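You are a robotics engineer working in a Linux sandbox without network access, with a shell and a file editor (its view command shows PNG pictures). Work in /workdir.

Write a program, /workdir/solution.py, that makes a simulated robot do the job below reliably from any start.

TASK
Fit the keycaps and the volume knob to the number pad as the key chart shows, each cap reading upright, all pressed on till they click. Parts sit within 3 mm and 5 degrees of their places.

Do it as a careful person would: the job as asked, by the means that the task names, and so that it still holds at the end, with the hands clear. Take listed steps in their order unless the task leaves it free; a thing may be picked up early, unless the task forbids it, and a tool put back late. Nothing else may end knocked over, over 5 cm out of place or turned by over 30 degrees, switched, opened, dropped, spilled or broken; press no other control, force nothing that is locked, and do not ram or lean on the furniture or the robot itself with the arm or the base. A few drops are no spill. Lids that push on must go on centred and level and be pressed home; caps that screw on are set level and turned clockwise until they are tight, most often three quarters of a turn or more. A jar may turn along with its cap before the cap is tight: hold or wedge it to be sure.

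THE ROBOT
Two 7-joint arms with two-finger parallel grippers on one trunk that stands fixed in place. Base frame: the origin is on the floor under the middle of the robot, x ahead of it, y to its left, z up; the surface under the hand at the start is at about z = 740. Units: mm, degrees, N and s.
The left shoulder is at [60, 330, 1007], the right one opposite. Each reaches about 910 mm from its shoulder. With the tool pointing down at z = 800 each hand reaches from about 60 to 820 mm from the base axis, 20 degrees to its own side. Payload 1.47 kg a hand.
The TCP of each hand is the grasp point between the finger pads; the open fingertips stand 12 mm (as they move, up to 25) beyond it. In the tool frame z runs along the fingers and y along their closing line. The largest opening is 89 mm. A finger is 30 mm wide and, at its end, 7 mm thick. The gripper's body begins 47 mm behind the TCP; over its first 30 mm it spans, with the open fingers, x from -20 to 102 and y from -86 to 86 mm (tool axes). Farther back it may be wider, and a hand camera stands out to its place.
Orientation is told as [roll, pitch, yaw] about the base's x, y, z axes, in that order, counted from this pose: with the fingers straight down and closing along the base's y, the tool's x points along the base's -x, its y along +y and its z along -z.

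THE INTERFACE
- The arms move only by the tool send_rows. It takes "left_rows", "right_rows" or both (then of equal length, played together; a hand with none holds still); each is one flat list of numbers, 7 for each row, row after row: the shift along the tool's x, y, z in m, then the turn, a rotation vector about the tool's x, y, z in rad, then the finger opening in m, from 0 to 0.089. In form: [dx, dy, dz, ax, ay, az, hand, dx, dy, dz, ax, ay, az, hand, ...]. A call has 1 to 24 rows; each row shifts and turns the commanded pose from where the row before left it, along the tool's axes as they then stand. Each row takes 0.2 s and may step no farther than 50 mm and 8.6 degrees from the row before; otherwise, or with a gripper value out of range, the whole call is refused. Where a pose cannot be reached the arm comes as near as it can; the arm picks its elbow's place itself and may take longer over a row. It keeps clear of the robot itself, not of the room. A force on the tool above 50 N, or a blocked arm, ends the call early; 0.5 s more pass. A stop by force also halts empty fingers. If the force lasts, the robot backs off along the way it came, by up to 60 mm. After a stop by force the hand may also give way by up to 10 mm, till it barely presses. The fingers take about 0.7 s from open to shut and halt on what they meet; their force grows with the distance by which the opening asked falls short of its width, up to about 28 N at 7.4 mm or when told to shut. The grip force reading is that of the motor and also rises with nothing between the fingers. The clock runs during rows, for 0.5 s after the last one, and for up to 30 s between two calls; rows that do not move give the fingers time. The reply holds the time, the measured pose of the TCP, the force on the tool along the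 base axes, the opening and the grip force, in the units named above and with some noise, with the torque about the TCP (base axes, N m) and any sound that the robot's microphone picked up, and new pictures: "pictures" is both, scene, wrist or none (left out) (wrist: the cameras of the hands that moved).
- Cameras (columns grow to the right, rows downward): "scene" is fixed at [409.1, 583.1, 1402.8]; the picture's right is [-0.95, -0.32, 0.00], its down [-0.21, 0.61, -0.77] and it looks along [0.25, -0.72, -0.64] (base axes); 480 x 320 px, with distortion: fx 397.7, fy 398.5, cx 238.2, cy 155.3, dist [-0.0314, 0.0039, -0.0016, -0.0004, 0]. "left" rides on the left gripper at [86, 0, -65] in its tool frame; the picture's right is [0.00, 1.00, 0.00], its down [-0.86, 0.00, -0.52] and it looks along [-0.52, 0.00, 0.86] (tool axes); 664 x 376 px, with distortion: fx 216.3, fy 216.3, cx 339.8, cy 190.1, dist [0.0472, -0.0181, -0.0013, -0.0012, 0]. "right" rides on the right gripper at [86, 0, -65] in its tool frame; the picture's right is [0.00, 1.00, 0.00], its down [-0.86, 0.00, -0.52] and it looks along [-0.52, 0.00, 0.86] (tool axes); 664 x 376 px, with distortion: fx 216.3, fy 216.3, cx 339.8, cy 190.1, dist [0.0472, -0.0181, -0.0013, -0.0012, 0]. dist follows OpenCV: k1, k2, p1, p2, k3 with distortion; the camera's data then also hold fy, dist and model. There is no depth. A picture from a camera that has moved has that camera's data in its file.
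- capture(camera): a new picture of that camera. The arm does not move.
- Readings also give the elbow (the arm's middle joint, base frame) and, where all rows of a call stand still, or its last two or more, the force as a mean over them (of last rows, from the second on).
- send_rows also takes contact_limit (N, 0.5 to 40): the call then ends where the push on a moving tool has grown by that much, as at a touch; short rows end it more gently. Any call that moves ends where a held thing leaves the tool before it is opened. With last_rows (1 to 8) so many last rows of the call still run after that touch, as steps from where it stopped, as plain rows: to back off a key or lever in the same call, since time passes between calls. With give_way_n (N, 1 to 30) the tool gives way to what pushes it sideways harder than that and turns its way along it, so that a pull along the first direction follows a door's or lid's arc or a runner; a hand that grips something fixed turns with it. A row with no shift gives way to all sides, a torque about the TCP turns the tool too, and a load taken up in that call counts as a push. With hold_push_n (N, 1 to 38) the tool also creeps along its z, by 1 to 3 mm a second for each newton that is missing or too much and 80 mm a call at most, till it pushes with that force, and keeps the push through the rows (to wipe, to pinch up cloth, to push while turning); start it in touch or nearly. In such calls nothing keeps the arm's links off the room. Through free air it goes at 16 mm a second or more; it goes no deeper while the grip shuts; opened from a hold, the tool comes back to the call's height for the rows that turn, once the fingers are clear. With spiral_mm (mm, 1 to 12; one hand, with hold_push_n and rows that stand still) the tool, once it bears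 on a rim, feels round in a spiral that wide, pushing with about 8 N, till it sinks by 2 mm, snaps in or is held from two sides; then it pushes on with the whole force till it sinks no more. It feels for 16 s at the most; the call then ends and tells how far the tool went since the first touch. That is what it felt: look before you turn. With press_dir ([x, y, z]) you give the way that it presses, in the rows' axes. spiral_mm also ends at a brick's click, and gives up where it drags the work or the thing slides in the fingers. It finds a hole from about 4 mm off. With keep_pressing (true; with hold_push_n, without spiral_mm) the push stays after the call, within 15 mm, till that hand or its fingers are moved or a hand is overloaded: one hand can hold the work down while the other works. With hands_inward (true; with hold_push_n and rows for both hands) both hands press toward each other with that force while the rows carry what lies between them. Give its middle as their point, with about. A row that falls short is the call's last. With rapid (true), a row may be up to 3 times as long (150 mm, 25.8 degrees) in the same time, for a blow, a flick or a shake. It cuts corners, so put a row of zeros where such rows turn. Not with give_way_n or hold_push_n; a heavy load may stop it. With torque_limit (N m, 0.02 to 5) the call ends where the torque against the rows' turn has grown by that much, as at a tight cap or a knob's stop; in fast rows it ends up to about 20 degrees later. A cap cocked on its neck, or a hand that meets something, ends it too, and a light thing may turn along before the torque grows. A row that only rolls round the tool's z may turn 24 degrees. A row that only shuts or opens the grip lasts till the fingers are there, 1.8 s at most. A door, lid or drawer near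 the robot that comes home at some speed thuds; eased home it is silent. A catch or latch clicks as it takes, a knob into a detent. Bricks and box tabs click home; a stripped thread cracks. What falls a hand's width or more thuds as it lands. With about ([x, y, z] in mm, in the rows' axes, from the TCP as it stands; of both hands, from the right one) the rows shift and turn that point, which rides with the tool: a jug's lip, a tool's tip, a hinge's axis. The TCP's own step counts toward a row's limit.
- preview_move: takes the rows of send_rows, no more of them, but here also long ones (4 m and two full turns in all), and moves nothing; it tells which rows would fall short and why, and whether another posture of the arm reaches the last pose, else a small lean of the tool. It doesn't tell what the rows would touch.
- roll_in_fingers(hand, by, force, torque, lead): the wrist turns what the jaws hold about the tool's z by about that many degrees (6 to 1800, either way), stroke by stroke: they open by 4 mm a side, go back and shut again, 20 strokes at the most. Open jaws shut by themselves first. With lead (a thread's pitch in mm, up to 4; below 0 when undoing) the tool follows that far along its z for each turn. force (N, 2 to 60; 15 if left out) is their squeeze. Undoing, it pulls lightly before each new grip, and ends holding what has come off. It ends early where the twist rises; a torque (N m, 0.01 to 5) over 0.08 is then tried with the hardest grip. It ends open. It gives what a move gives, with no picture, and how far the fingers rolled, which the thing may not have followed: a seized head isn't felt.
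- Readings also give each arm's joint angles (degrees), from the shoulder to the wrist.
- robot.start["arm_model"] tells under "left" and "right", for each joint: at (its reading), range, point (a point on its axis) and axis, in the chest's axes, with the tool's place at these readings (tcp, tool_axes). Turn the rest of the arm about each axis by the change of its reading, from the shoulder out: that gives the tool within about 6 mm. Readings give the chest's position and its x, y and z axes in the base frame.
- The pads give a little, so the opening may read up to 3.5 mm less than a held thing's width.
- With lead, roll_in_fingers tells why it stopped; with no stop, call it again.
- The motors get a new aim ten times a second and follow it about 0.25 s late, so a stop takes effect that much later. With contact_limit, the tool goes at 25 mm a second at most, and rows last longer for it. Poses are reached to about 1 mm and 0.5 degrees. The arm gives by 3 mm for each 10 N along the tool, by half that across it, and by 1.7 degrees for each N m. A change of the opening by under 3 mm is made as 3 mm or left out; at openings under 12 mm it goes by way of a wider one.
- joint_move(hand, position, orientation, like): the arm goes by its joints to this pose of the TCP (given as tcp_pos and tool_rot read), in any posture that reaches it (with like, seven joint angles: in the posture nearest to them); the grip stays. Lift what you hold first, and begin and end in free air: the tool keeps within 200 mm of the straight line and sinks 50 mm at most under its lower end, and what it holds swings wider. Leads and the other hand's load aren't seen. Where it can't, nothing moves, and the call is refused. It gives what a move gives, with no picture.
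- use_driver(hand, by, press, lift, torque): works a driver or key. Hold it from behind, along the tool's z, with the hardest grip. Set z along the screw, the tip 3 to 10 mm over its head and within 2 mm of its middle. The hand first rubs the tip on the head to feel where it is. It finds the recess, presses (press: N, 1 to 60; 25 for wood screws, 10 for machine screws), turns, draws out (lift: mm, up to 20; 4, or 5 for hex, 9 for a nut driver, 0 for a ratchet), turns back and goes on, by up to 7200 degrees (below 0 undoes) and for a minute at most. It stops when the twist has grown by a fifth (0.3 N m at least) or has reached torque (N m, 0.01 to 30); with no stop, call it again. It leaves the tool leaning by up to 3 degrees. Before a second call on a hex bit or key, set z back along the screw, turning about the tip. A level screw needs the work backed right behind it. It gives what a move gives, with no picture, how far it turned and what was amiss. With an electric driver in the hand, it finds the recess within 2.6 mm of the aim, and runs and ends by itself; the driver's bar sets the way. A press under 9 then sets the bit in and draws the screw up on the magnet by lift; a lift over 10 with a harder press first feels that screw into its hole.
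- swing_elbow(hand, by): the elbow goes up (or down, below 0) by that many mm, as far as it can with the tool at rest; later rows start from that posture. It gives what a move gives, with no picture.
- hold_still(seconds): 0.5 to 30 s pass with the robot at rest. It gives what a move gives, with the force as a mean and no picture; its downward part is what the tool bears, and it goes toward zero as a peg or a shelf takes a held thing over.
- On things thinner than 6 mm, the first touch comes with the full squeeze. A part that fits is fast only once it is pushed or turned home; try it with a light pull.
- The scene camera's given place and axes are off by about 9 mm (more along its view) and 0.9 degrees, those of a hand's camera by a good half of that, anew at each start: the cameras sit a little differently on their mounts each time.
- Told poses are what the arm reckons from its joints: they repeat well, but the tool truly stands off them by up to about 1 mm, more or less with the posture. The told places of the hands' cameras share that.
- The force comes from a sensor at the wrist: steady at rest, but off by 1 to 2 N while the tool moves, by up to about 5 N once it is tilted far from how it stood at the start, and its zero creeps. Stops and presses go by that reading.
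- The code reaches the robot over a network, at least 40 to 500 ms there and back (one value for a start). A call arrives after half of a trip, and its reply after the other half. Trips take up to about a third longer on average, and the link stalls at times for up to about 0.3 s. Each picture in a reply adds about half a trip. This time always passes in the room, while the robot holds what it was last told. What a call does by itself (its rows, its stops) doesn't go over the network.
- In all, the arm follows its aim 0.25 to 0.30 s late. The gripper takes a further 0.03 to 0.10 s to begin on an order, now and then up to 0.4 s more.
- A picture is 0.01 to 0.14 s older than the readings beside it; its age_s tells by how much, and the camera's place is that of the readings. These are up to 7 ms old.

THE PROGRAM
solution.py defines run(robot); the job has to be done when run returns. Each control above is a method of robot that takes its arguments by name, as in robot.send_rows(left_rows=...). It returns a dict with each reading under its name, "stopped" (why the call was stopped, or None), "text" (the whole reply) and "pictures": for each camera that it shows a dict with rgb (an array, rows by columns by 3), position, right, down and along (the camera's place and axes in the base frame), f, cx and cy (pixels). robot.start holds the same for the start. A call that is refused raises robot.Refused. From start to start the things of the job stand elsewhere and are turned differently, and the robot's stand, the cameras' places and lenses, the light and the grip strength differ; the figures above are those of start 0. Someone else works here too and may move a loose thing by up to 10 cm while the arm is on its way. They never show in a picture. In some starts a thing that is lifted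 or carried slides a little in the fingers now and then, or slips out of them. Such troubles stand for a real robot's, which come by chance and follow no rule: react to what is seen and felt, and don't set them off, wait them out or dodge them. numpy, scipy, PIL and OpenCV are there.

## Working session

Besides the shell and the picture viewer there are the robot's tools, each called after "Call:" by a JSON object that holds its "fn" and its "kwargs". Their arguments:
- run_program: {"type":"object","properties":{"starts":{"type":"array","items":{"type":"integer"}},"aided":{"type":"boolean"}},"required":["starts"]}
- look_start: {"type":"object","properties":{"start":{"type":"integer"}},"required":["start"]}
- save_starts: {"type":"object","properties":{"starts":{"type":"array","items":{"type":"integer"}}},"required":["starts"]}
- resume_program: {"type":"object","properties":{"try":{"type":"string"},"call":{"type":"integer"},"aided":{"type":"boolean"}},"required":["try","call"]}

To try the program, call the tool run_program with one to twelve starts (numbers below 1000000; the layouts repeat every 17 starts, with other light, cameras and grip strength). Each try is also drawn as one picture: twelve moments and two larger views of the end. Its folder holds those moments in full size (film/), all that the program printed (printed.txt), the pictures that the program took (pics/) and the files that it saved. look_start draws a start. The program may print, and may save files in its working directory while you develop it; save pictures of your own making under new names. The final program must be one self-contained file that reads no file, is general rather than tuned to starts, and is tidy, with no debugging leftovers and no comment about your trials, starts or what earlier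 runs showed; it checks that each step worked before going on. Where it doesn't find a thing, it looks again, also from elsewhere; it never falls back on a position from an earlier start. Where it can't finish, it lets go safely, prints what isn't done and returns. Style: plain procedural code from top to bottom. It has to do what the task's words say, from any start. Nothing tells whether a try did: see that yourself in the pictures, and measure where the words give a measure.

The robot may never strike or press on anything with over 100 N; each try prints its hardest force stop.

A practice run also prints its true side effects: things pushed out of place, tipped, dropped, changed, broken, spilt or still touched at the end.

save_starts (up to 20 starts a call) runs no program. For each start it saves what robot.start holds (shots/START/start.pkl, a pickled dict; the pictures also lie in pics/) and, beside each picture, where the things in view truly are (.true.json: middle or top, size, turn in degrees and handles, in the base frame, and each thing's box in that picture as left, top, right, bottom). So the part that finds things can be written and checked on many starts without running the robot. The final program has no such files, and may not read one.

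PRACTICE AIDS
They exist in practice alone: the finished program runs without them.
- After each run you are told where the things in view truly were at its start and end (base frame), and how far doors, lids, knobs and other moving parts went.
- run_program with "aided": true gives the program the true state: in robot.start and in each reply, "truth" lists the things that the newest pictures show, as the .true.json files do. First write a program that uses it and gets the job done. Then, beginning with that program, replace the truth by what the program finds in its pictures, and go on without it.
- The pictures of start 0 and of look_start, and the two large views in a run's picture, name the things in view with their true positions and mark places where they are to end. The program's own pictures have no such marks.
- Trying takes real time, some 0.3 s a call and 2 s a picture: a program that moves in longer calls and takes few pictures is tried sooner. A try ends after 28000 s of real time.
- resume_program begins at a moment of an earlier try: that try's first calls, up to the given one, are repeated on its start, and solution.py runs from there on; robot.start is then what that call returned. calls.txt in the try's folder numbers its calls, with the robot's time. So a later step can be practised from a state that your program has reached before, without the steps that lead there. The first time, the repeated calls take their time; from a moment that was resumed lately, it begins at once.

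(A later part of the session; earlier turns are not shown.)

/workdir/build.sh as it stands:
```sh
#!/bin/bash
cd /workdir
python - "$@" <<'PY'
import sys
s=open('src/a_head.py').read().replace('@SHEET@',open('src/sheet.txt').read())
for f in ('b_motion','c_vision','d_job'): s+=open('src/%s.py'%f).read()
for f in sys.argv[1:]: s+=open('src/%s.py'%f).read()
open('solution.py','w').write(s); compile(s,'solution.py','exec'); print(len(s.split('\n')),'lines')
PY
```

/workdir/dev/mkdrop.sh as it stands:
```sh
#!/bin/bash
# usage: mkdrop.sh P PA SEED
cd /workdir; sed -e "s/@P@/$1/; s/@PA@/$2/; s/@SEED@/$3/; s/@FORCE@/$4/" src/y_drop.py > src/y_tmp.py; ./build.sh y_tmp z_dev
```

```bash
cd /workdir && grep -E "\*\*|straighten|!!" runs/021_start62/log.txt | cut -c1-130; grep -A7 -m2 RECOVER runs/021_start62/log.txt | sed -E 's/F \[[^]]*\]//' | cut -c1-130 | tail -16
```

```text
  39.8  ** OLD left [430. -26. 780.]
  50.1  ** RECOVER [  40.7    6.2    3.3  135.1 -175.3   15.2  175.8]
  50.1  >straighten_arm left [700.   0. 850.] 170.00
  57.9  ** DONE [27.1 72.6  0.9 21.5 -0.8 86.  17.5]
  62.2  ** NEW [ 27.6  19.3  17.1 116.9  -7.8  44.8 -40.6]
  65.6  ** NEW [ -17.8   20.9   49.5  134.8   84.6   30.8 -139.8]
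  68.9  ** NEW [ 27.5  19.3  17.2 117.   -7.8  44.7 -40.8]
  68.9  ** OLD left [560. 100. 780.]
  89.3  ** RECOVER [-26.6  38.7  62.2 103.8 -38.9  62.1  37.3]
  92.1  ** DONE [ 19.7  75.1  44.2  21.7 -42.5  88.9  24.9]
  96.5  ** NEW [-29.6  47.3  66.6 105.2 -49.6  62.5 -33.6]
  99.8  ** NEW [-62.3  81.9  77.6 119.4 -40.3  37.  -63.8]
  99.8  >straighten_arm left [560. 100. 831.] 90.00
 106.4  ** NEW [ 23.1  24.5   1.8 108.   -1.1  47.5 -64.6]
 106.4  ** OLD left [380. 160. 780.]
 123.5  ** RECOVER [  48.4   16.6  -24.6  115.4 -171.   -49.9  155.8]
 123.5  >straighten_arm left [700.   0. 850.] 170.00
 134.8  ** DONE [27.2 72.3  1.  22.5 -1.  85.5 17.7]
 134.8  >straighten_arm left [380. 160. 831.] 90.00
 140.1  ** NEW [ 26.9  -6.6   1.4 149.8   0.   36.6 -61.8]
 143.5  ** NEW [  27.     0.2  -27.9  152.6   71.2   58.7 -147.7]
 146.8  ** NEW [ 26.4  -6.6   1.4 149.5   0.6  37.2 -62.7]
 151.4  ** OLD right [430.  26. 780.]
 170.5  ** RECOVER [  76.    65.1  -73.7   73.4 -118.8  -83.1  144. ]
 170.5  >straighten_arm right [700.   0. 850.] -170.00
 182.8  ** DONE [ 21.5  73.6  30.7  22.3 -29.3  86.9  22.7]
 187.1  ** NEW [ -6.6  31.1  55.4 114.8 -32.8  51.7 -23.3]
 190.4  ** NEW [-48.   62.   69.6 141.  -34.2   3.3 -53.8]
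 193.8  ** NEW [ -6.6  30.3  55.  115.4 -32.3  51.  -23.7]
 193.8  ** OLD right [ 560. -100.  780.]
 211.6  ** RECOVER [  37.4   60.2  -36.4   48.8 -148.5  -78.3  153.6]
 211.6  >straighten_arm right [700.   0. 850.] -170.00
 222.5  ** DONE [26.9 70.9  1.4 24.7 -1.3 84.2 17.4]
 226.8  ** NEW [ 10.5  25.5  15.8 107.5  -9.2  48.2 -58.9]
 230.2  ** NEW [ -34.    35.2   45.4  118.1   48.6   41.3 -124.2]
 233.5  ** NEW [ 10.1  25.4  16.1 107.8  -8.9  47.9 -59.3]
 233.5  ** OLD right [ 380. -160.  780.]
 253.8  ** RECOVER [ 90.8 -24.7 -62.7 146.5 -29.4  49.   37.6]
 258.1  ** DONE [ 31.6  72.  -20.2  24.   19.1  85.2  13.5]
 262.4  ** NEW [ 40.5  -6.7 -12.7 149.2  -2.3  37.7 -60.3]
 265.8  ** NEW [  51.3    0.4  -52.5  152.5   70.9   59.2 -148. ]
 269.1  ** NEW [ 42.7  -7.  -15.  149.5  -3.3  37.2 -59.6]
  50.1  #32 preview left hand would fall short: row 1, 2, 3, 4, 5, 6, 7, 8, 9, 10, 11 (row 1: joint 5, 7 at its end (1 is at the s
  50.1  #33 preview left hand would fall short: row 9, 10, 11, 12, 13 (row 9: joint 7 at its end (1 is at the shoulder); short by 
  50.1  >straighten_arm left [700.   0. 850.] 170.00
  50.1    #34 preview left hand would fall short: row 1 (row 1: joint 5, 7 at its end (1 is at the shoulder); short by 10.0 mm and
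  50.1    #35 preview left hand would fall short: row 1, 2, 3, 4, 5, 6, 7, 8, 9, 10, 11 (row 1: joint 5, 7 at its end (1 is at the
  50.1    #36 l [539.9, 82.6, 909.7] [0.0, 0.0, 170.0]  w 88.8 J [26, 16, 2, 106, 0, 58, 18]  
  55.0  #38 l [698.1, 0.9, 850.3] [0.0, -0.1, 170.1]  w 88.8 J [27, 73, 1, 22, -1, 86, 18]  
--
  89.3  ** RECOVER [-26.6  38.7  62.2 103.8 -38.9  62.1  37.3]
  89.3  #54 l [699.1, 1.0, 851.1] [0.0, 0.2, 170.2]  w 88.8 J [20, 75, 44, 22, -42, 89, 25]  
  92.1  ** DONE [ 19.7  75.1  44.2  21.7 -42.5  88.9  24.9]
  92.1  #56 l [558.8, 99.9, 831.4] [-0.2, 0.0, 90.3]  w 88.8 J [-30, 47, 67, 105, -50, 62, -34]  
  96.5  ** NEW [-29.6  47.3  66.6 105.2 -49.6  62.5 -33.6]
  96.5  #58 l [559.0, 113.8, 833.4] [-0.1, 53.9, 90.0]  w 88.8 J [-62, 82, 78, 119, -40, 37, -64]  
  99.8  ** NEW [-62.3  81.9  77.6 119.4 -40.3  37.  -63.8]
  99.8  >straighten_arm left [560. 100. 831.] 90.00
```

```bash
cd /workdir && rm -rf runs/00[1-9]_* runs/01[0-3]_*/snap_* 2>/dev/null; dev/mkdrop.sh 0.65 0.5 2 True
```

```text
1413 lines
```

Call:
{"fn": "run_program", "kwargs": {"starts": [10,19,11,7,14,16], "aided": true}}

```text
start 10: the program ran to its end; ended at 2454 s after 1617 calls; force stops 0; side effects: none; picture: runs/022_start10/film.png
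truly, at the start (base frame, mm): number pad middle [485.0, -106.0, 754.0], turned 94.0 degrees; volume knob middle [737.0, -175.0, 747.0], turned -100.0 degrees; seven keycap middle [643.0, -42.0, 746.0], turned -75.0 degrees; eight keycap middle [416.0, 10.0, 746.0], turned -40.0 degrees; nine keycap middle [583.0, -219.0, 746.0], turned -1.0 degrees; minus keycap middle [487.0, -4.0, 746.0], turned 62.0 degrees; four keycap middle [565.0, -20.0, 746.0], turned -77.0 degrees; five keycap middle [488.0, 148.0, 746.0], turned -142.0 degrees; six keycap middle [696.0, -236.0, 746.0], turned -40.0 degrees; plus keycap middle [708.0, -76.0, 746.0], turned -159.0 degrees; one keycap middle [735.0, -286.0, 746.0], turned -107.0 degrees; two keycap middle [728.0, 182.0, 746.0], turned 98.0 degrees; three keycap middle [643.0, -198.0, 746.0], turned 0.0 degrees; enter keycap middle [601.0, -132.0, 746.0], turned -174.0 degrees; zero keycap middle [432.0, 115.0, 746.0], turned -109.0 degrees; point keycap middle [676.0, 160.0, 746.0], turned 151.0 degrees
truly, at the end (base frame, mm): number pad middle [472.0, -96.0, 754.0], turned 98.0 degrees; volume knob middle [418.0, -71.0, 764.0], turned 93.0 degrees; seven keycap middle [460.0, -131.0, 765.0], turned 98.0 degrees; eight keycap middle [457.0, -109.0, 765.0], turned 98.0 degrees; nine keycap middle [454.0, -88.0, 765.0], turned 98.0 degrees; minus keycap middle [450.0, -66.0, 765.0], turned 98.0 degrees; six keycap middle [475.0, -84.0, 765.0], turned 98.0 degrees; plus keycap middle [472.0, -63.0, 765.0], turned 99.0 degrees; three keycap middle [497.0, -81.0, 765.0], turned 99.0 degrees; enter keycap middle [505.0, -58.0, 765.0], turned 98.0 degrees; point keycap middle [519.0, -78.0, 765.0], turned 99.0 degrees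; blade fuse middle [552.0, -457.0, 752.0], turned -90.0 degrees; boot stick middle [582.0, 454.0, 767.0], turned -180.0 degrees; blade fuse middle [552.0, -413.0, 752.0], turned -90.0 degrees; thumb nut middle [468.0, 380.0, 746.0], turned 90.0 degrees; contact block middle [600.0, -435.0, 755.0], turned -90.0 degrees
Trying again: dropped on purpose
Trying again: the left hand was stopped: stopped in row 9 (left hand): the held thing left the tool; the commanded pose is now the measured one
Trying again: dropped on purpose
Trying again: the fingers missed the 8
Trying again: the left hand was stopped: stopped in row 3 (left hand): the held thing left the tool; the commanded pose is now the measured one
Trying again: dropped on purpose
Trying again: dropped on purpose
Trying again: the 9 has slid in the fingers
Trying again: the right hand was stopped: stopped in row 5 (right hand): the held thing left the tool; the commanded pose is now the measured one
Trying again: dropped on purpose
Trying again: dropped on purpose
Trying again: the fingers missed the 3
Trying again: the right hand was stopped: stopped in row 3 (right hand): the held thing left the tool; the commanded pose is now the measured one
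Trying again: the fingers missed the 3
Trying again: the right hand was stopped: stopped in row 3 (right hand): the held thing left the tool; the commanded pose is now the measured one
Trying again: the fingers missed the 3
Trying again: the fingers missed the 3
Trying again: the right hand was stopped: stopped in row 3 (right hand): the held thing left the tool; the commanded pose is now the measured one
Trying again: the fingers missed the 3
Trying again: the right hand was stopped: stopped in row 1 (right hand): the held thing left the tool; the commanded pose is now the measured one
Trying again: the right hand was stopped: stopped in row 2 (right hand): the held thing left the tool; the commanded pose is now the measured one
Trying again: the right hand was stopped: stopped in row 7 (right hand): the held thing left the tool; the commanded pose is now the measured one
Trying again: dropped on purpose
Trying again: dropped on purpose
Trying again: dropped on purpose
Trying again: the right hand was stopped: stopped in row 11 (right hand): the held thing left the tool; the commanded pose is now the measured one
Trying again: the right hand was stopped: stopped in row 5 (right hand): the held thing left the tool; the commanded pose is now the measured one
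Trying again: dropped on purpose
All parts are on and have clicked.

start 19: the program ran to its end; ended at 2299 s after 2065 calls; force stops 0; side effects: none; picture: runs/022_start19/film.png
truly, at the start (base frame, mm): number pad middle [675.0, 18.0, 754.0], turned -20.0 degrees; volume knob middle [533.0, -19.0, 747.0], turned -17.0 degrees; seven keycap middle [727.0, 152.0, 746.0], turned -169.0 degrees; eight keycap middle [538.0, 177.0, 746.0], turned -53.0 degrees; nine keycap middle [449.0, -74.0, 746.0], turned -93.0 degrees; minus keycap middle [483.0, 210.0, 746.0], turned 12.0 degrees; four keycap middle [634.0, 243.0, 746.0], turned 96.0 degrees; five keycap middle [490.0, -44.0, 746.0], turned -81.0 degrees; six keycap middle [646.0, -231.0, 746.0], turned -134.0 degrees; plus keycap middle [492.0, -89.0, 746.0], turned 4.0 degrees; one keycap middle [472.0, 4.0, 746.0], turned -130.0 degrees; two keycap middle [665.0, 200.0, 746.0], turned -144.0 degrees; three keycap middle [731.0, -177.0, 746.0], turned -79.0 degrees; enter keycap middle [548.0, -111.0, 746.0], turned 32.0 degrees; zero keycap middle [366.0, 168.0, 746.0], turned 54.0 degrees; point keycap middle [541.0, 66.0, 746.0], turned 159.0 degrees
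truly, at the end (base frame, mm): number pad middle [677.0, 22.0, 754.0], turned -37.0 degrees; volume knob middle [749.0, 73.0, 750.0], turned -130.0 degrees; seven keycap middle [661.0, 56.0, 765.0], turned -36.0 degrees; eight keycap middle [538.0, 177.0, 746.0], turned -53.0 degrees; nine keycap middle [449.0, -74.0, 746.0], turned -93.0 degrees; minus keycap middle [483.0, 210.0, 746.0], turned 12.0 degrees; four keycap middle [634.0, 243.0, 746.0], turned 96.0 degrees; five keycap middle [490.0, -44.0, 746.0], turned -81.0 degrees; six keycap middle [683.0, 12.0, 765.0], turned -37.0 degrees; plus keycap middle [492.0, -89.0, 746.0], turned 4.0 degrees; one keycap middle [635.0, 20.0, 765.0], turned -36.0 degrees; two keycap middle [652.0, 7.0, 765.0], turned -37.0 degrees; three keycap middle [420.0, -27.0, 748.0], turned 153.0 degrees; enter keycap middle [681.0, -28.0, 765.0], turned -37.0 degrees; zero keycap middle [366.0, 168.0, 746.0], turned 54.0 degrees; point keycap middle [657.0, -24.0, 765.0], turned -38.0 degrees
re is no part to be read at [ 790. -237.]
Trying again: there is no part to be read at [ 790. -237.]
Trying again: there is no part to be read at [ 790. -237.]
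Trying again: there is no part to be read at [ 790. -237.]
Trying again: there is no part to be read at [ 790. -237.]
Trying again: there is no part to be read at [ 790. -237.]
Trying again: there is no part to be read at [ 790. -237.]
Trying again: there is no part to be read at [ 790. -237.]
Trying again: there is no part to be read at [ 790. -237.]
Trying again: there is no part to be read at [ 790. -237.]
Trying again: there is no part to be read at [ 790. -237.]
Trying again: there is no part to be read at [ 790. -237.]
Trying again: there is no part to be read at [ 790. -237.]
Trying again: there is no part to be read at [ 790. -237.]
Trying again: there is no part to be read at [ 790. -237.]
Trying again: there is no part to be read at [ 790. -237.]
Trying again: there is no part to be read at [ 790. -237.]
Trying again: there is no part to be read at [ 790. -237.]
Trying again: there is no part to be read at [ 790. -237.]
Trying again: there is no part to be read at [ 790. -237.]
Trying again: there is no part to be read at [ 790. -237.]
Trying again: there is no part to be read at [ 790. -237.]
Trying again: there is no part to be read at [ 790. -237.]
Trying again: there is no part to be read at [ 790. -237.]
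Trying again: there is no part to be read at [ 790. -237.]
Trying again: there is no part to be read at [ 790. -237.]
Trying again: there is no part to be read at [ 790. -237.]
Trying again: there is no part to be read at [ 790. -237.]
Trying again: there is no part to be read at [ 790. -237.]
Trying again: there is no part to be read at [ 790. -237.]
Trying again: there is no part to be read at [ 790. -237.]
Trying again: there is no part to be read at [ 790. -237.]
Trying again: there is no part to be read at [ 790. -237.]
Trying again: there is no part to be read at [ 790. -237.]
Trying again: there is no part to be read at [ 790. -237.]
Trying again: there is no part to be read at [ 790. -237.]
Trying again: there is no part to be read at [ 790. -236.]
Trying again: there is no part to be read at [ 790. -237.]
Trying again: there is no part to be read at [ 790. -237.]
Trying again: there is no part to be read at [ 790. -237.]
Trying again: there is no part to be read at [ 790. -237.]
Trying again: there is no part to be read at [ 790. -237.]
Not done: 8, 9, -, 4, 5, +, 3, 0, knob

start 11: the program ran to its end; ended at 1416 s after 930 calls; force stops 0; side effects: none; picture: runs/022_start11/film.png
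truly, at the start (base frame, mm): number pad middle [717.0, 21.0, 754.0], turned -3.0 degrees; volume knob middle [656.0, 154.0, 747.0], turned 134.0 degrees; seven keycap middle [583.0, 84.0, 746.0], turned -48.0 degrees; eight keycap middle [618.0, 374.0, 746.0], turned 106.0 degrees; nine keycap middle [574.0, 159.0, 746.0], turned 102.0 degrees; minus keycap middle [449.0, 265.0, 746.0], turned -45.0 degrees; four keycap middle [527.0, 208.0, 746.0], turned 174.0 degrees; five keycap middle [675.0, 320.0, 746.0], turned 52.0 degrees; six keycap middle [804.0, -153.0, 746.0], turned -159.0 degrees; plus keycap middle [613.0, 147.0, 746.0], turned 24.0 degrees; one keycap middle [724.0, -109.0, 746.0], turned 112.0 degrees; two keycap middle [766.0, 199.0, 746.0], turned 109.0 degrees; three keycap middle [598.0, -59.0, 746.0], turned 123.0 degrees; enter keycap middle [488.0, 117.0, 746.0], turned -62.0 degrees; zero keycap middle [596.0, -12.0, 746.0], turned 170.0 degrees; point keycap middle [501.0, 47.0, 746.0], turned 63.0 degrees
truly, at the end (base frame, mm): number pad middle [717.0, 21.0, 754.0], turned -3.0 degrees; volume knob middle [752.0, 69.0, 764.0], turned 168.0 degrees; seven keycap middle [685.0, 40.0, 765.0], turned -3.0 degrees; eight keycap middle [707.0, 38.0, 765.0], turned -3.0 degrees; nine keycap middle [729.0, 37.0, 765.0], turned -3.0 degrees; minus keycap middle [751.0, 36.0, 765.0], turned -3.0 degrees; four keycap middle [684.0, 18.0, 765.0], turned -3.0 degrees; five keycap middle [706.0, 17.0, 765.0], turned -2.0 degrees; six keycap middle [728.0, 15.0, 765.0], turned -3.0 degrees; plus keycap middle [750.0, 14.0, 765.0], turned -2.0 degrees; one keycap middle [683.0, -4.0, 765.0], turned -2.0 degrees; two keycap middle [705.0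, -5.0, 765.0], turned -2.0 degrees; three keycap middle [727.0, -6.0, 765.0], turned -2.0 degrees; enter keycap middle [748.0, -19.0, 765.0], turned -3.0 degrees; zero keycap middle [693.0, -27.0, 765.0], turned -3.0 degrees; point keycap middle [726.0, -28.0, 765.0], turned -3.0 degrees
Trying again: dropped on purpose
Trying again: dropped on purpose
Trying again: the fingers missed the +
Trying again: the left hand was stopped: stopped in row 24 (left hand): the arm was blocked; the commanded pose is now the measured one
Trying again: the right hand was stopped: stopped in row 20 (right hand): the arm was blocked; the commanded pose is now the measured one
Trying again: the 4 has slid in the fingers
Trying again: the 8 has slid in the fingers
Trying again: dropped on purpose
All parts are on and have clicked.

start 7: the program ran to its end; ended at 1868 s after 1288 calls; force stops 0; side effects: none; picture: runs/022_start7/film.png
truly, at the start (base frame, mm): number pad middle [702.0, -177.0, 754.0], turned 2.0 degrees; volume knob middle [493.0, -97.0, 747.0], turned 137.0 degrees; seven keycap middle [509.0, -22.0, 746.0], turned 116.0 degrees; eight keycap middle [562.0, -184.0, 746.0], turned -43.0 degrees; nine keycap middle [501.0, -390.0, 746.0], turned -133.0 degrees; minus keycap middle [541.0, -268.0, 746.0], turned -25.0 degrees; four keycap middle [515.0, 80.0, 746.0], turned -19.0 degrees; five keycap middle [700.0, 123.0, 746.0], turned 178.0 degrees; six keycap middle [642.0, -330.0, 746.0], turned 35.0 degrees; plus keycap middle [387.0, -213.0, 746.0], turned 113.0 degrees; one keycap middle [683.0, 10.0, 746.0], turned 23.0 degrees; two keycap middle [440.0, -203.0, 746.0], turned 154.0 degrees; three keycap middle [490.0,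 33.0, 746.0], turned -3.0 degrees; enter keycap middle [619.0, -74.0, 746.0], turned 130.0 degrees; zero keycap middle [381.0, 103.0, 746.0], turned 56.0 degrees; point keycap middle [467.0, 112.0, 746.0], turned -75.0 degrees
truly, at the end (base frame, mm): number pad middle [702.0, -177.0, 754.0], turned 2.0 degrees; volume knob middle [734.0, -126.0, 764.0], turned 136.0 degrees; eight keycap middle [691.0, -160.0, 765.0], turned 2.0 degrees; nine keycap middle [713.0, -159.0, 765.0], turned 0.0 degrees; minus keycap middle [735.0, -159.0, 765.0], turned 2.0 degrees; five keycap middle [691.0, -182.0, 765.0], turned 2.0 degrees; six keycap middle [713.0, -181.0, 765.0], turned 1.0 degrees; plus keycap middle [735.0, -181.0, 765.0], turned 3.0 degrees; one keycap middle [670.0, -205.0, 765.0], turned 4.0 degrees; two keycap middle [692.0, -204.0, 765.0], turned 1.0 degrees; three keycap middle [714.0, -203.0, 765.0], turned 3.0 degrees; enter keycap middle [736.0, -214.0, 765.0], turned 2.0 degrees; zero keycap middle [682.0, -226.0, 765.0], turned 2.0 degrees; point keycap middle [715.0, -225.0, 765.0], turned 2.0 degrees; thumb nut middle [460.0, 435.0, 746.0], turned 90.0 degrees; blade fuse middle [552.0, -457.0, 752.0], turned -90.0 degrees
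Trying again: dropped on purpose
Trying again: the fingers missed the 6
Trying again: the fingers missed the 6
Trying again: the right hand was stopped: stopped in row 24 (right hand): the arm was blocked; the commanded pose is now the measured one
Trying again: dropped on purpose
Trying again: the right hand was stopped: stopped in row 9 (right hand): the held thing left the tool; the commanded pose is now the measured one
Trying again: the right hand was stopped: stopped in row 24 (right hand): the arm was blocked; the commanded pose is now the measured one
Trying again: dropped on purpose
Trying again: the 2 has slid in the fingers
Trying again: dropped on purpose
Trying again: dropped on purpose
Trying again: dropped on purpose
Trying again: the fingers missed the 5
Trying again: the right hand was stopped: stopped in row 3 (right hand): the held thing left the tool; the commanded pose is now the measured one
All parts are on and have clicked.

start 14: the program ran to its end; ended at 1994 s after 1328 calls; force stops 0; side effects: none; picture: runs/022_start14/film.png
truly, at the start (base frame, mm): number pad middle [697.0, -64.0, 754.0], turned 93.0 degrees; volume knob middle [753.0, -281.0, 747.0], turned -45.0 degrees; seven keycap middle [664.0, 134.0, 746.0], turned 88.0 degrees; eight keycap middle [730.0, 52.0, 746.0], turned 6.0 degrees; nine keycap middle [593.0, -53.0, 746.0], turned 153.0 degrees; minus keycap middle [641.0, -195.0, 746.0], turned -138.0 degrees; four keycap middle [573.0, -108.0, 746.0], turned -134.0 degrees; five keycap middle [603.0, 110.0, 746.0], turned -44.0 degrees; six keycap middle [513.0, -192.0, 746.0], turned -49.0 degrees; plus keycap middle [461.0, -79.0, 746.0], turned 34.0 degrees; one keycap middle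 [767.0, 115.0, 746.0], turned 86.0 degrees; two keycap middle [572.0, 44.0, 746.0], turned -144.0 degrees; three keycap middle [666.0, -266.0, 746.0], turned -161.0 degrees; enter keycap middle [770.0, -196.0, 746.0], turned -175.0 degrees; zero keycap middle [716.0, -182.0, 746.0], turned 159.0 degrees; point keycap middle [729.0, 210.0, 746.0], turned -132.0 degrees
truly, at the end (base frame, mm): number pad middle [697.0, -64.0, 754.0], turned 93.0 degrees; volume knob middle [646.0, -33.0, 764.0], turned -43.0 degrees; seven keycap middle [682.0, -98.0, 765.0], turned 90.0 degrees; eight keycap middle [681.0, -76.0, 765.0], turned 94.0 degrees; nine keycap middle [680.0, -54.0, 765.0], turned 95.0 degrees; minus keycap middle [679.0, -32.0, 765.0], turned 93.0 degrees; four keycap middle [704.0, -97.0, 765.0], turned 93.0 degrees; five keycap middle [703.0, -75.0, 765.0], turned 92.0 degrees; six keycap middle [660.0, -53.0, 761.0], turned 93.0 degrees; plus keycap middle [701.0, -31.0, 765.0], turned 91.0 degrees; one keycap middle [726.0, -96.0, 765.0], turned 95.0 degrees; two keycap middle [725.0, -74.0, 765.0], turned 93.0 degrees; three keycap middle [724.0, -52.0, 765.0], turned 92.0 degrees; enter keycap middle [734.0, -29.0, 765.0], turned 93.0 degrees; zero keycap middle [747.0, -84.0, 765.0], turned 93.0 degrees; point keycap middle [746.0, -51.0, 765.0], turned 93.0 degrees
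Trying again: dropped on purpose
Trying again: the right hand was stopped: stopped in row 12 (right hand): the held thing left the tool; the commanded pose is now the measured one
Trying again: the right hand was stopped: out of reach
Trying again: dropped on purpose
Trying again: dropped on purpose
Trying again: the fingers missed the 6
Trying again: the fingers missed the 6
Trying again: the fingers missed the 6
Trying again: the fingers missed the 6
Trying again: the fingers missed the 6
Trying again: the fingers missed the 6
Trying again: the fingers missed the 6
Trying again: the fingers missed the 6
Trying again: the fingers missed the 6
Trying again: the fingers missed the 6
Trying again: the fingers missed the 6
Trying again: the fingers missed the 6
Trying again: the fingers missed the 6
Trying again: the fingers missed the 6
Trying again: the fingers missed the 6
Trying again: dropped on purpose
Trying again: dropped on purpose
Trying again: the right hand was stopped: stopped in row 24 (right hand): the arm was blocked; the commanded pose is now the measured one
Not done: 6

start 16: the program ran to its end; ended at 1689 s after 1234 calls; force stops 0; side effects: np minus on the floor; picture: runs/022_start16/film.png
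truly, at the start (base frame, mm): number pad middle [693.0, 324.0, 754.0], turned -127.0 degrees; volume knob middle [749.0, -253.0, 747.0], turned -89.0 degrees; seven keycap middle [708.0, -94.0, 746.0], turned 12.0 degrees; eight keycap middle [678.0, -58.0, 746.0], turned 170.0 degrees; nine keycap middle [662.0, 71.0, 746.0], turned 161.0 degrees; minus keycap middle [704.0, 13.0, 746.0], turned 80.0 degrees; four keycap middle [498.0, 280.0, 746.0], turned -50.0 degrees; five keycap middle [481.0, 94.0, 746.0], turned -22.0 degrees; six keycap middle [586.0, 34.0, 746.0], turned 16.0 degrees; plus keycap middle [534.0, -44.0, 746.0], turned 68.0 degrees; one keycap middle [769.0, 108.0, 746.0], turned 105.0 degrees; two keycap middle [647.0, -6.0, 746.0], turned -29.0 degrees; three keycap middle [707.0, -155.0, 746.0], turned 9.0 degrees; enter keycap middle [530.0, -120.0, 746.0], turned -4.0 degrees; zero keycap middle [819.0, 328.0, 746.0], turned -47.0 degrees; point keycap middle [624.0, -45.0, 746.0], turned -62.0 degrees
truly, at the end (base frame, mm): number pad middle [689.0, 323.0, 754.0], turned -126.0 degrees; volume knob middle [710.0, 267.0, 764.0], turned -96.0 degrees; seven keycap middle [722.0, 340.0, 765.0], turned -126.0 degrees; eight keycap middle [709.0, 322.0, 765.0], turned -128.0 degrees; nine keycap middle [696.0, 304.0, 765.0], turned -126.0 degrees; four keycap middle [705.0, 353.0, 765.0], turned -126.0 degrees; five keycap middle [692.0, 335.0, 765.0], turned -127.0 degrees; six keycap middle [679.0, 317.0, 765.0], turned -126.0 degrees; plus keycap middle [666.0, 300.0, 765.0], turned -128.0 degrees; one keycap middle [687.0, 366.0, 765.0], turned -126.0 degrees; two keycap middle [674.0, 348.0, 765.0], turned -126.0 degrees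; three keycap middle [661.0, 330.0, 765.0], turned -126.0 degrees; enter keycap middle [639.0, 319.0, 765.0], turned -127.0 degrees; zero keycap middle [663.0, 370.0, 765.0], turned -126.0 degrees; point keycap middle [643.0, 344.0, 765.0], turned -126.0 degrees; thumb nut middle [518.0, 530.0, 746.0], turned 90.0 degrees
Trying again: the 1 is no longer where it was
Trying again: the 1 has slid in the fingers
Trying again: dropped on purpose
Trying again: dropped on purpose
Trying again: the 5 has slid in the fingers
Trying again: the 2 has slid in the fingers
Trying again: dropped on purpose
Trying again: dropped on purpose
Trying again: dropped on purpose
Trying again: the 3 has slid in the fingers
Not done: -
```

```bash
cd /workdir && L=$(grep -n "no part to be read" runs/022_start19/log.txt | sed -n 5p | cut -d: -f1); sed -n "$((L+1)),$((L+13))p" runs/022_start19/log.txt | grep -v TRUE | cut -c1-130; echo; grep -n -E "TRUE - |\*\* .* - " runs/022_start16/log.txt | cut -c1-130 | head -12
```

```text
 826.5  >follow_lead
 826.5    #528 r [739.2, -282.5, 816.9] [-0.1, 0.0, -126.6] F [0.4, 0.3, 1.2] w 0.0 J [10, 53, -11, 64, 10, 64, -54]  
 829.4    #529 pic 105
 829.4    =read_part <centre=[ 784.3 -256.9] length=69.33 width=18.69 yaw=142.31> -> None
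 829.4    #531 r [739.2, -317.6, 824.9] [-0.1, 0.0, -126.6] F [0.2, 0.3, 1.3] w 0.0 J [8, 52, -11, 64, 9, 65, -57]  
 832.2    #532 pic 106
 832.2    =outline arr137 [ 784.3 -256.9] -> <centre=[ 790.1 -236.9] length=56.50 width=28.00 yaw=180.00>
 832.2    =read_part <centre=[ 790.1 -236.9] length=56.50 width=28.00 yaw=180.00> -> None
 832.2    >roll_over view <centre=[ 790.1 -236.9] length=56.50 width=28.00 yaw=180.00>
 832.2      !! RuntimeError('there is no part to be read at [ 790. -237.]') 
 832.2  >follow_lead

555: 512.1         TRUE - c[704.0, 13.0, 746.0] yaw80 tilt0 z[740.0, 752.0] off[208.8 178.9] dyaw-153 pad[693.0, 324.0] -127
561: 516.6         TRUE - c[703.0, 14.0, 746.0] yaw81 tilt1 z[740.0, 752.0] off[208.6 177.5] dyaw-152 pad[693.0, 324.0] -127
564: 518.4      ** DROP - [-45.1 -40.4]
575: 528.7       TRUE - c[217.0, 55.0, 6.0] yaw97 tilt180 z[0.0, 12.0] off[ 468.3 -235.3] dyaw-136 pad[693.0, 324.0] -127
585: 535.5         TRUE - c[217.0, 55.0, 6.0] yaw97 tilt180 z[0.0, 12.0] off[ 468.3 -235.3] dyaw-136 pad[693.0, 324.0] -127
587: 535.5         TRUE - c[217.0, 55.0, 6.0] yaw97 tilt180 z[0.0, 12.0] off[ 468.3 -235.3] dyaw-136 pad[693.0, 324.0] -127
814: 715.3         TRUE - c[217.0, 55.0, 6.0] yaw97 tilt180 z[0.0, 12.0] off[ 461.3 -241.3] dyaw-137 pad[689.0, 323.0] -126
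817: 715.3         TRUE - c[217.0, 55.0, 6.0] yaw97 tilt180 z[0.0, 12.0] off[ 461.3 -241.3] dyaw-137 pad[689.0, 323.0] -126
980: 860.0         TRUE - c[217.0, 55.0, 6.0] yaw97 tilt180 z[0.0, 12.0] off[ 461.3 -241.3] dyaw-137 pad[689.0, 323.0] -126
983: 860.0         TRUE - c[217.0, 55.0, 6.0] yaw97 tilt180 z[0.0, 12.0] off[ 461.3 -241.3] dyaw-137 pad[689.0, 323.0] -126
994: 865.8       TRUE - c[217.0, 55.0, 6.0] yaw97 tilt180 z[0.0, 12.0] off[ 461.3 -241.3] dyaw-137 pad[689.0, 323.0] -126
1026: 913.4       TRUE - c[217.0, 55.0, 6.0] yaw97 tilt180 z[0.0, 12.0] off[ 461.3 -241.3] dyaw-137 pad[689.0, 323.0] -126
```

```bash
cd /workdir && L=$(grep -n "missed the 6" runs/022_start14/log.txt | head -1 | cut -d: -f1); sed -n "$((L-8)),$((L))p" runs/022_start14/log.txt | sed -E 's/J \[[^]]*\]//' | cut -c1-150; grep -B2 "missed the 6" runs/022_start14/log.txt | grep " r \[\| l \[" | sed -E 's/J \[[^]]*\]//' | cut -c1-110 | sed -n '3,14p' | awk 'NR%2==1'
```

```text
 916.6      =find_stray view -> <centre=[661.1 -52.5] length=17.18 width=16.14 yaw=7.44>
 916.6         TRUE 6 c[660.0, -53.0, 761.0] yaw93 tilt0 z[755.0, 767.0] off[ 1.9 41.4] dyaw0 pad[697.0, -64.0] 93
 916.6      >take_stray 6 <centre=[660.  -53.7] length=17.18 width=16.14 yaw=7.44> view
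 916.6        #642 r [667.6, -61.6, 843.5] [-0.1, -0.2, 132.2] F [0.4, -0.5, -0.6] w 29.9   
 922.5        #643 r [660.1, -54.1, 830.3] [-0.1, -0.2, 97.5] F [0.4, -0.4, -0.4] w 29.9   
 925.2        #644 r [660.2, -53.8, 813.4] [0.1, 0.2, 97.5] F [0.6, -0.3, -0.5] w 29.9   
 927.2        #645 r [660.1, -53.2, 796.3] [0.2, 0.2, 97.5] F [0.4, 0.0, 1.4] w 29.9   
 930.4        #646 r [660.0, -53.1, 795.7] [0.2, 0.1, 97.5] F [0.3, -0.2, -0.2] w 0.0   
 932.1        !! RuntimeError('the fingers missed the 6') 
 954.2        #659 r [660.1, -54.0, 797.1] [0.2, 0.0, 9.0] F [0.5, -0.5, -0.5] w 29.9   
 971.4        #671 r [656.8, -53.3, 797.2] [-0.1, 12.0, 2.9] F [0.7, -0.4, -0.3] w 28.9   
 991.0        #683 r [663.7, -52.9, 798.9] [0.0, -11.8, 12.1] F [0.0, -0.8, 1.7] w 29.9   
1014.5        #696 r [660.8, -56.6, 798.0] [0.1, 12.0, 100.9] F [0.5, -0.4, 0.0] w 29.9   
1041.0        #710 r [655.9, -53.3, 798.3] [0.0, -12.0, -177.1] F [0.5, -0.3, -0.4] w 29.9   
1062.5        #723 r [658.9, -53.7, 796.6] [0.0, -0.1, 95.9] F [0.4, -0.4, -0.6] w 28.1   
```

```bash
cd /workdir && awk '$1<830' runs/022_start19/log.txt | grep -E "\*\*|!!|TRUE knob|>take_stray|>roll|   pad " | sed -E 's/off\[.*//' | awk '/   pad /{k=int($NF/3); if(k==p) next; p=k} {print}' | uniq -f1 | cut -c1-120 | grep -v "no part" | sed -n '1,200p' | awk '{k=$2 $3 $4 $5 $6} k!=q{print} {q=k}' | tail -32
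```

```text
 446.2        !! RuntimeError('the left hand was stopped: stopped in row 4 (left hand): the held thing left the tool; th
 451.8         pad [676.2  22.2 -37.1]
 471.1       pad [676.4  22.3 -37. ]
 506.1      ** DROP 1 [ 13.4 -50.6]
 516.7      !! RuntimeError('dropped on purpose') 
 518.6       pad [676.3  22.1 -37.1]
 525.2         TRUE knob c[749.0, 73.0, 750.0] yaw-130 tilt88 z[736.0, 764.0] 
 525.2      >take_stray 1 <centre=[647.1 -25.9] length=20.17 width=11.80 yaw=102.66> view
 536.6        !! RuntimeError('the fingers missed the 1') 
 544.3           pad [676.3  22.1 -37. ]
 544.3         TRUE knob c[749.0, 73.0, 750.0] yaw-130 tilt88 z[736.0, 764.0] 
 544.3      >take_stray 1 <centre=[647.3 -26.2] length=20.11 width=11.10 yaw=102.76> view
 591.3         pad [675.5  22.3 -37.1]
 614.4       pad [676.2  22.2 -37. ]
 652.5      ** DROP 2 [ -9.2 -27. ]
 661.5      !! RuntimeError('dropped on purpose') 
 665.5       pad [676.1  22.2 -37.1]
 668.4         TRUE knob c[749.0, 73.0, 750.0] yaw-130 tilt88 z[736.0, 764.0] 
 668.4      >take_stray 2 <centre=[652.    7.8] length=23.00 width=21.50 yaw=52.93> view
 712.7         pad [676.1  22.1 -37. ]
 744.6    ** FORCEROLL Enter
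 747.2       TRUE knob c[749.0, 73.0, 750.0] yaw-130 tilt88 z[736.0, 764.0] 
 771.4         pad [677.1  22.9 -36.8]
 789.0      ** HARD
 809.2       TRUE knob c[749.0, 73.0, 750.0] yaw-130 tilt88 z[736.0, 764.0] 
 809.2    >roll_over view <centre=[ 790.3 -237.1] length=57.00 width=26.50 yaw=180.00>
 814.9       TRUE knob c[749.0, 73.0, 750.0] yaw-130 tilt88 z[736.0, 764.0] 
 814.9    >roll_over view <centre=[ 790.1 -236.8] length=56.50 width=27.50 yaw=180.00>
 820.7       TRUE knob c[749.0, 73.0, 750.0] yaw-130 tilt88 z[736.0, 764.0] 
 820.7    >roll_over view <centre=[ 789.9 -236.9] length=57.00 width=27.50 yaw=0.00>
 826.5       TRUE knob c[749.0, 73.0, 750.0] yaw-130 tilt88 z[736.0, 764.0] 
 826.5    >roll_over view <centre=[ 790.  -236.7] length=56.50 width=27.50 yaw=180.00>
```

```bash
cd /workdir && awk '$1>375 && $1<462' runs/022_start19/log.txt | grep -E "\*\*|!!|TRUE knob|>take_stray|>roll|=find_stray|#[0-9]+ l|grasp" | sed -E 's/off\[[^]]*\]//; s/J \[[^]]*\]//; s/STOP.*/STOP/' | cut -c1-128 | awk '{k=$2 $3 $4 $5 $6} k!=q{print} {q=k}' | tail -34
```

```text
 378.7         grasp <name=3 hand=right turn=0 yaw=153.31 lean=0 opening=29.12 floor=26.10 rolls=False cost=94.90>
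 393.9    =choose_grasp view -> <name=6 hand=right turn=270 yaw=135.81 lean=-12 width=15.30 serves=True offset=[0. 0. 0.] cost=1
 411.1      ** MISPLACE 6 [-0.7  2.3  0. ]
 423.9         TRUE knob c[749.0, 73.0, 750.0] yaw-130 tilt88 z[736.0, 764.0]  dyaw-110 pad[675.0, 18.0] -20
 423.9      =find_stray view -> <centre=[683.   11.5] length=20.71 width=19.29 yaw=141.99>
 423.9         TRUE knob c[749.0, 73.0, 750.0] yaw-130 tilt88 z[736.0, 764.0]  dyaw-110 pad[675.0, 18.0] -20
 423.9      >take_stray 6 <centre=[682.9  12.1] length=20.71 width=19.29 yaw=141.99> view
 429.9        #267 l [682.3, 11.9, 830.8] [-0.1, -0.1, 141.9] F [0.1, 0.1, 0.5] w 32.5   
 435.3        #268 l [683.1, 12.0, 808.3] [-0.1, -0.2, 141.9] F [0.2, 0.0, 0.3] w 32.5   
 437.8        #269 l [682.7, 11.5, 792.8] [-0.1, -0.1, 141.9] F [-0.1, 0.3, 1.1] w 32.8  STOP
 441.4        #270 l [682.8, 11.8, 793.5] [-0.1, -0.2, 141.9] F [0.3, 0.2, 0.1] w 32.8   
 442.7        #271 l [682.4, 11.3, 794.5] [0.2, 0.4, 142.3] F [-1.0, -1.6, 1.4] w 16.8   
 444.3        #272 l [682.4, 11.5, 810.3] [0.0, 0.1, 142.1] F [0.1, 0.0, 0.2] w 0.0  STOP
 446.2        !! RuntimeError('the left hand was stopped: stopped in row 4 (left hand): the held thing left the tool; the comman
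 446.2    #273 l [682.3, 11.5, 817.1] [0.0, 0.1, 142.1] F [0.3, 0.1, 0.1] w 0.0   
 447.2    #275 l [639.5, 45.4, 834.4] [0.0, 0.1, 142.1] F [0.6, 0.0, 0.3] w 0.0   
 449.3      #278 l [652.2, 42.1, 859.4] [0.0, 0.1, 142.1] F [0.4, 0.2, 0.1] w 0.0   
 451.8    #281 l [639.0, 47.7, 835.0] [0.0, 0.1, 142.1] F [0.2, 0.0, 0.3] w 0.0   
 455.4    #284 l [680.6, 11.4, 816.7] [0.1, -0.1, 142.1] F [0.5, -0.1, 0.1] w 0.0   
 458.0    #285 l [680.3, 11.8, 802.5] [0.1, -0.1, 142.1] F [0.5, 0.1, 0.2] w 0.0   
 459.9    #286 l [680.2, 11.8, 796.3] [0.1, -0.1, 142.1] F [0.4, 0.0, 0.9] w 0.0  STOP
```

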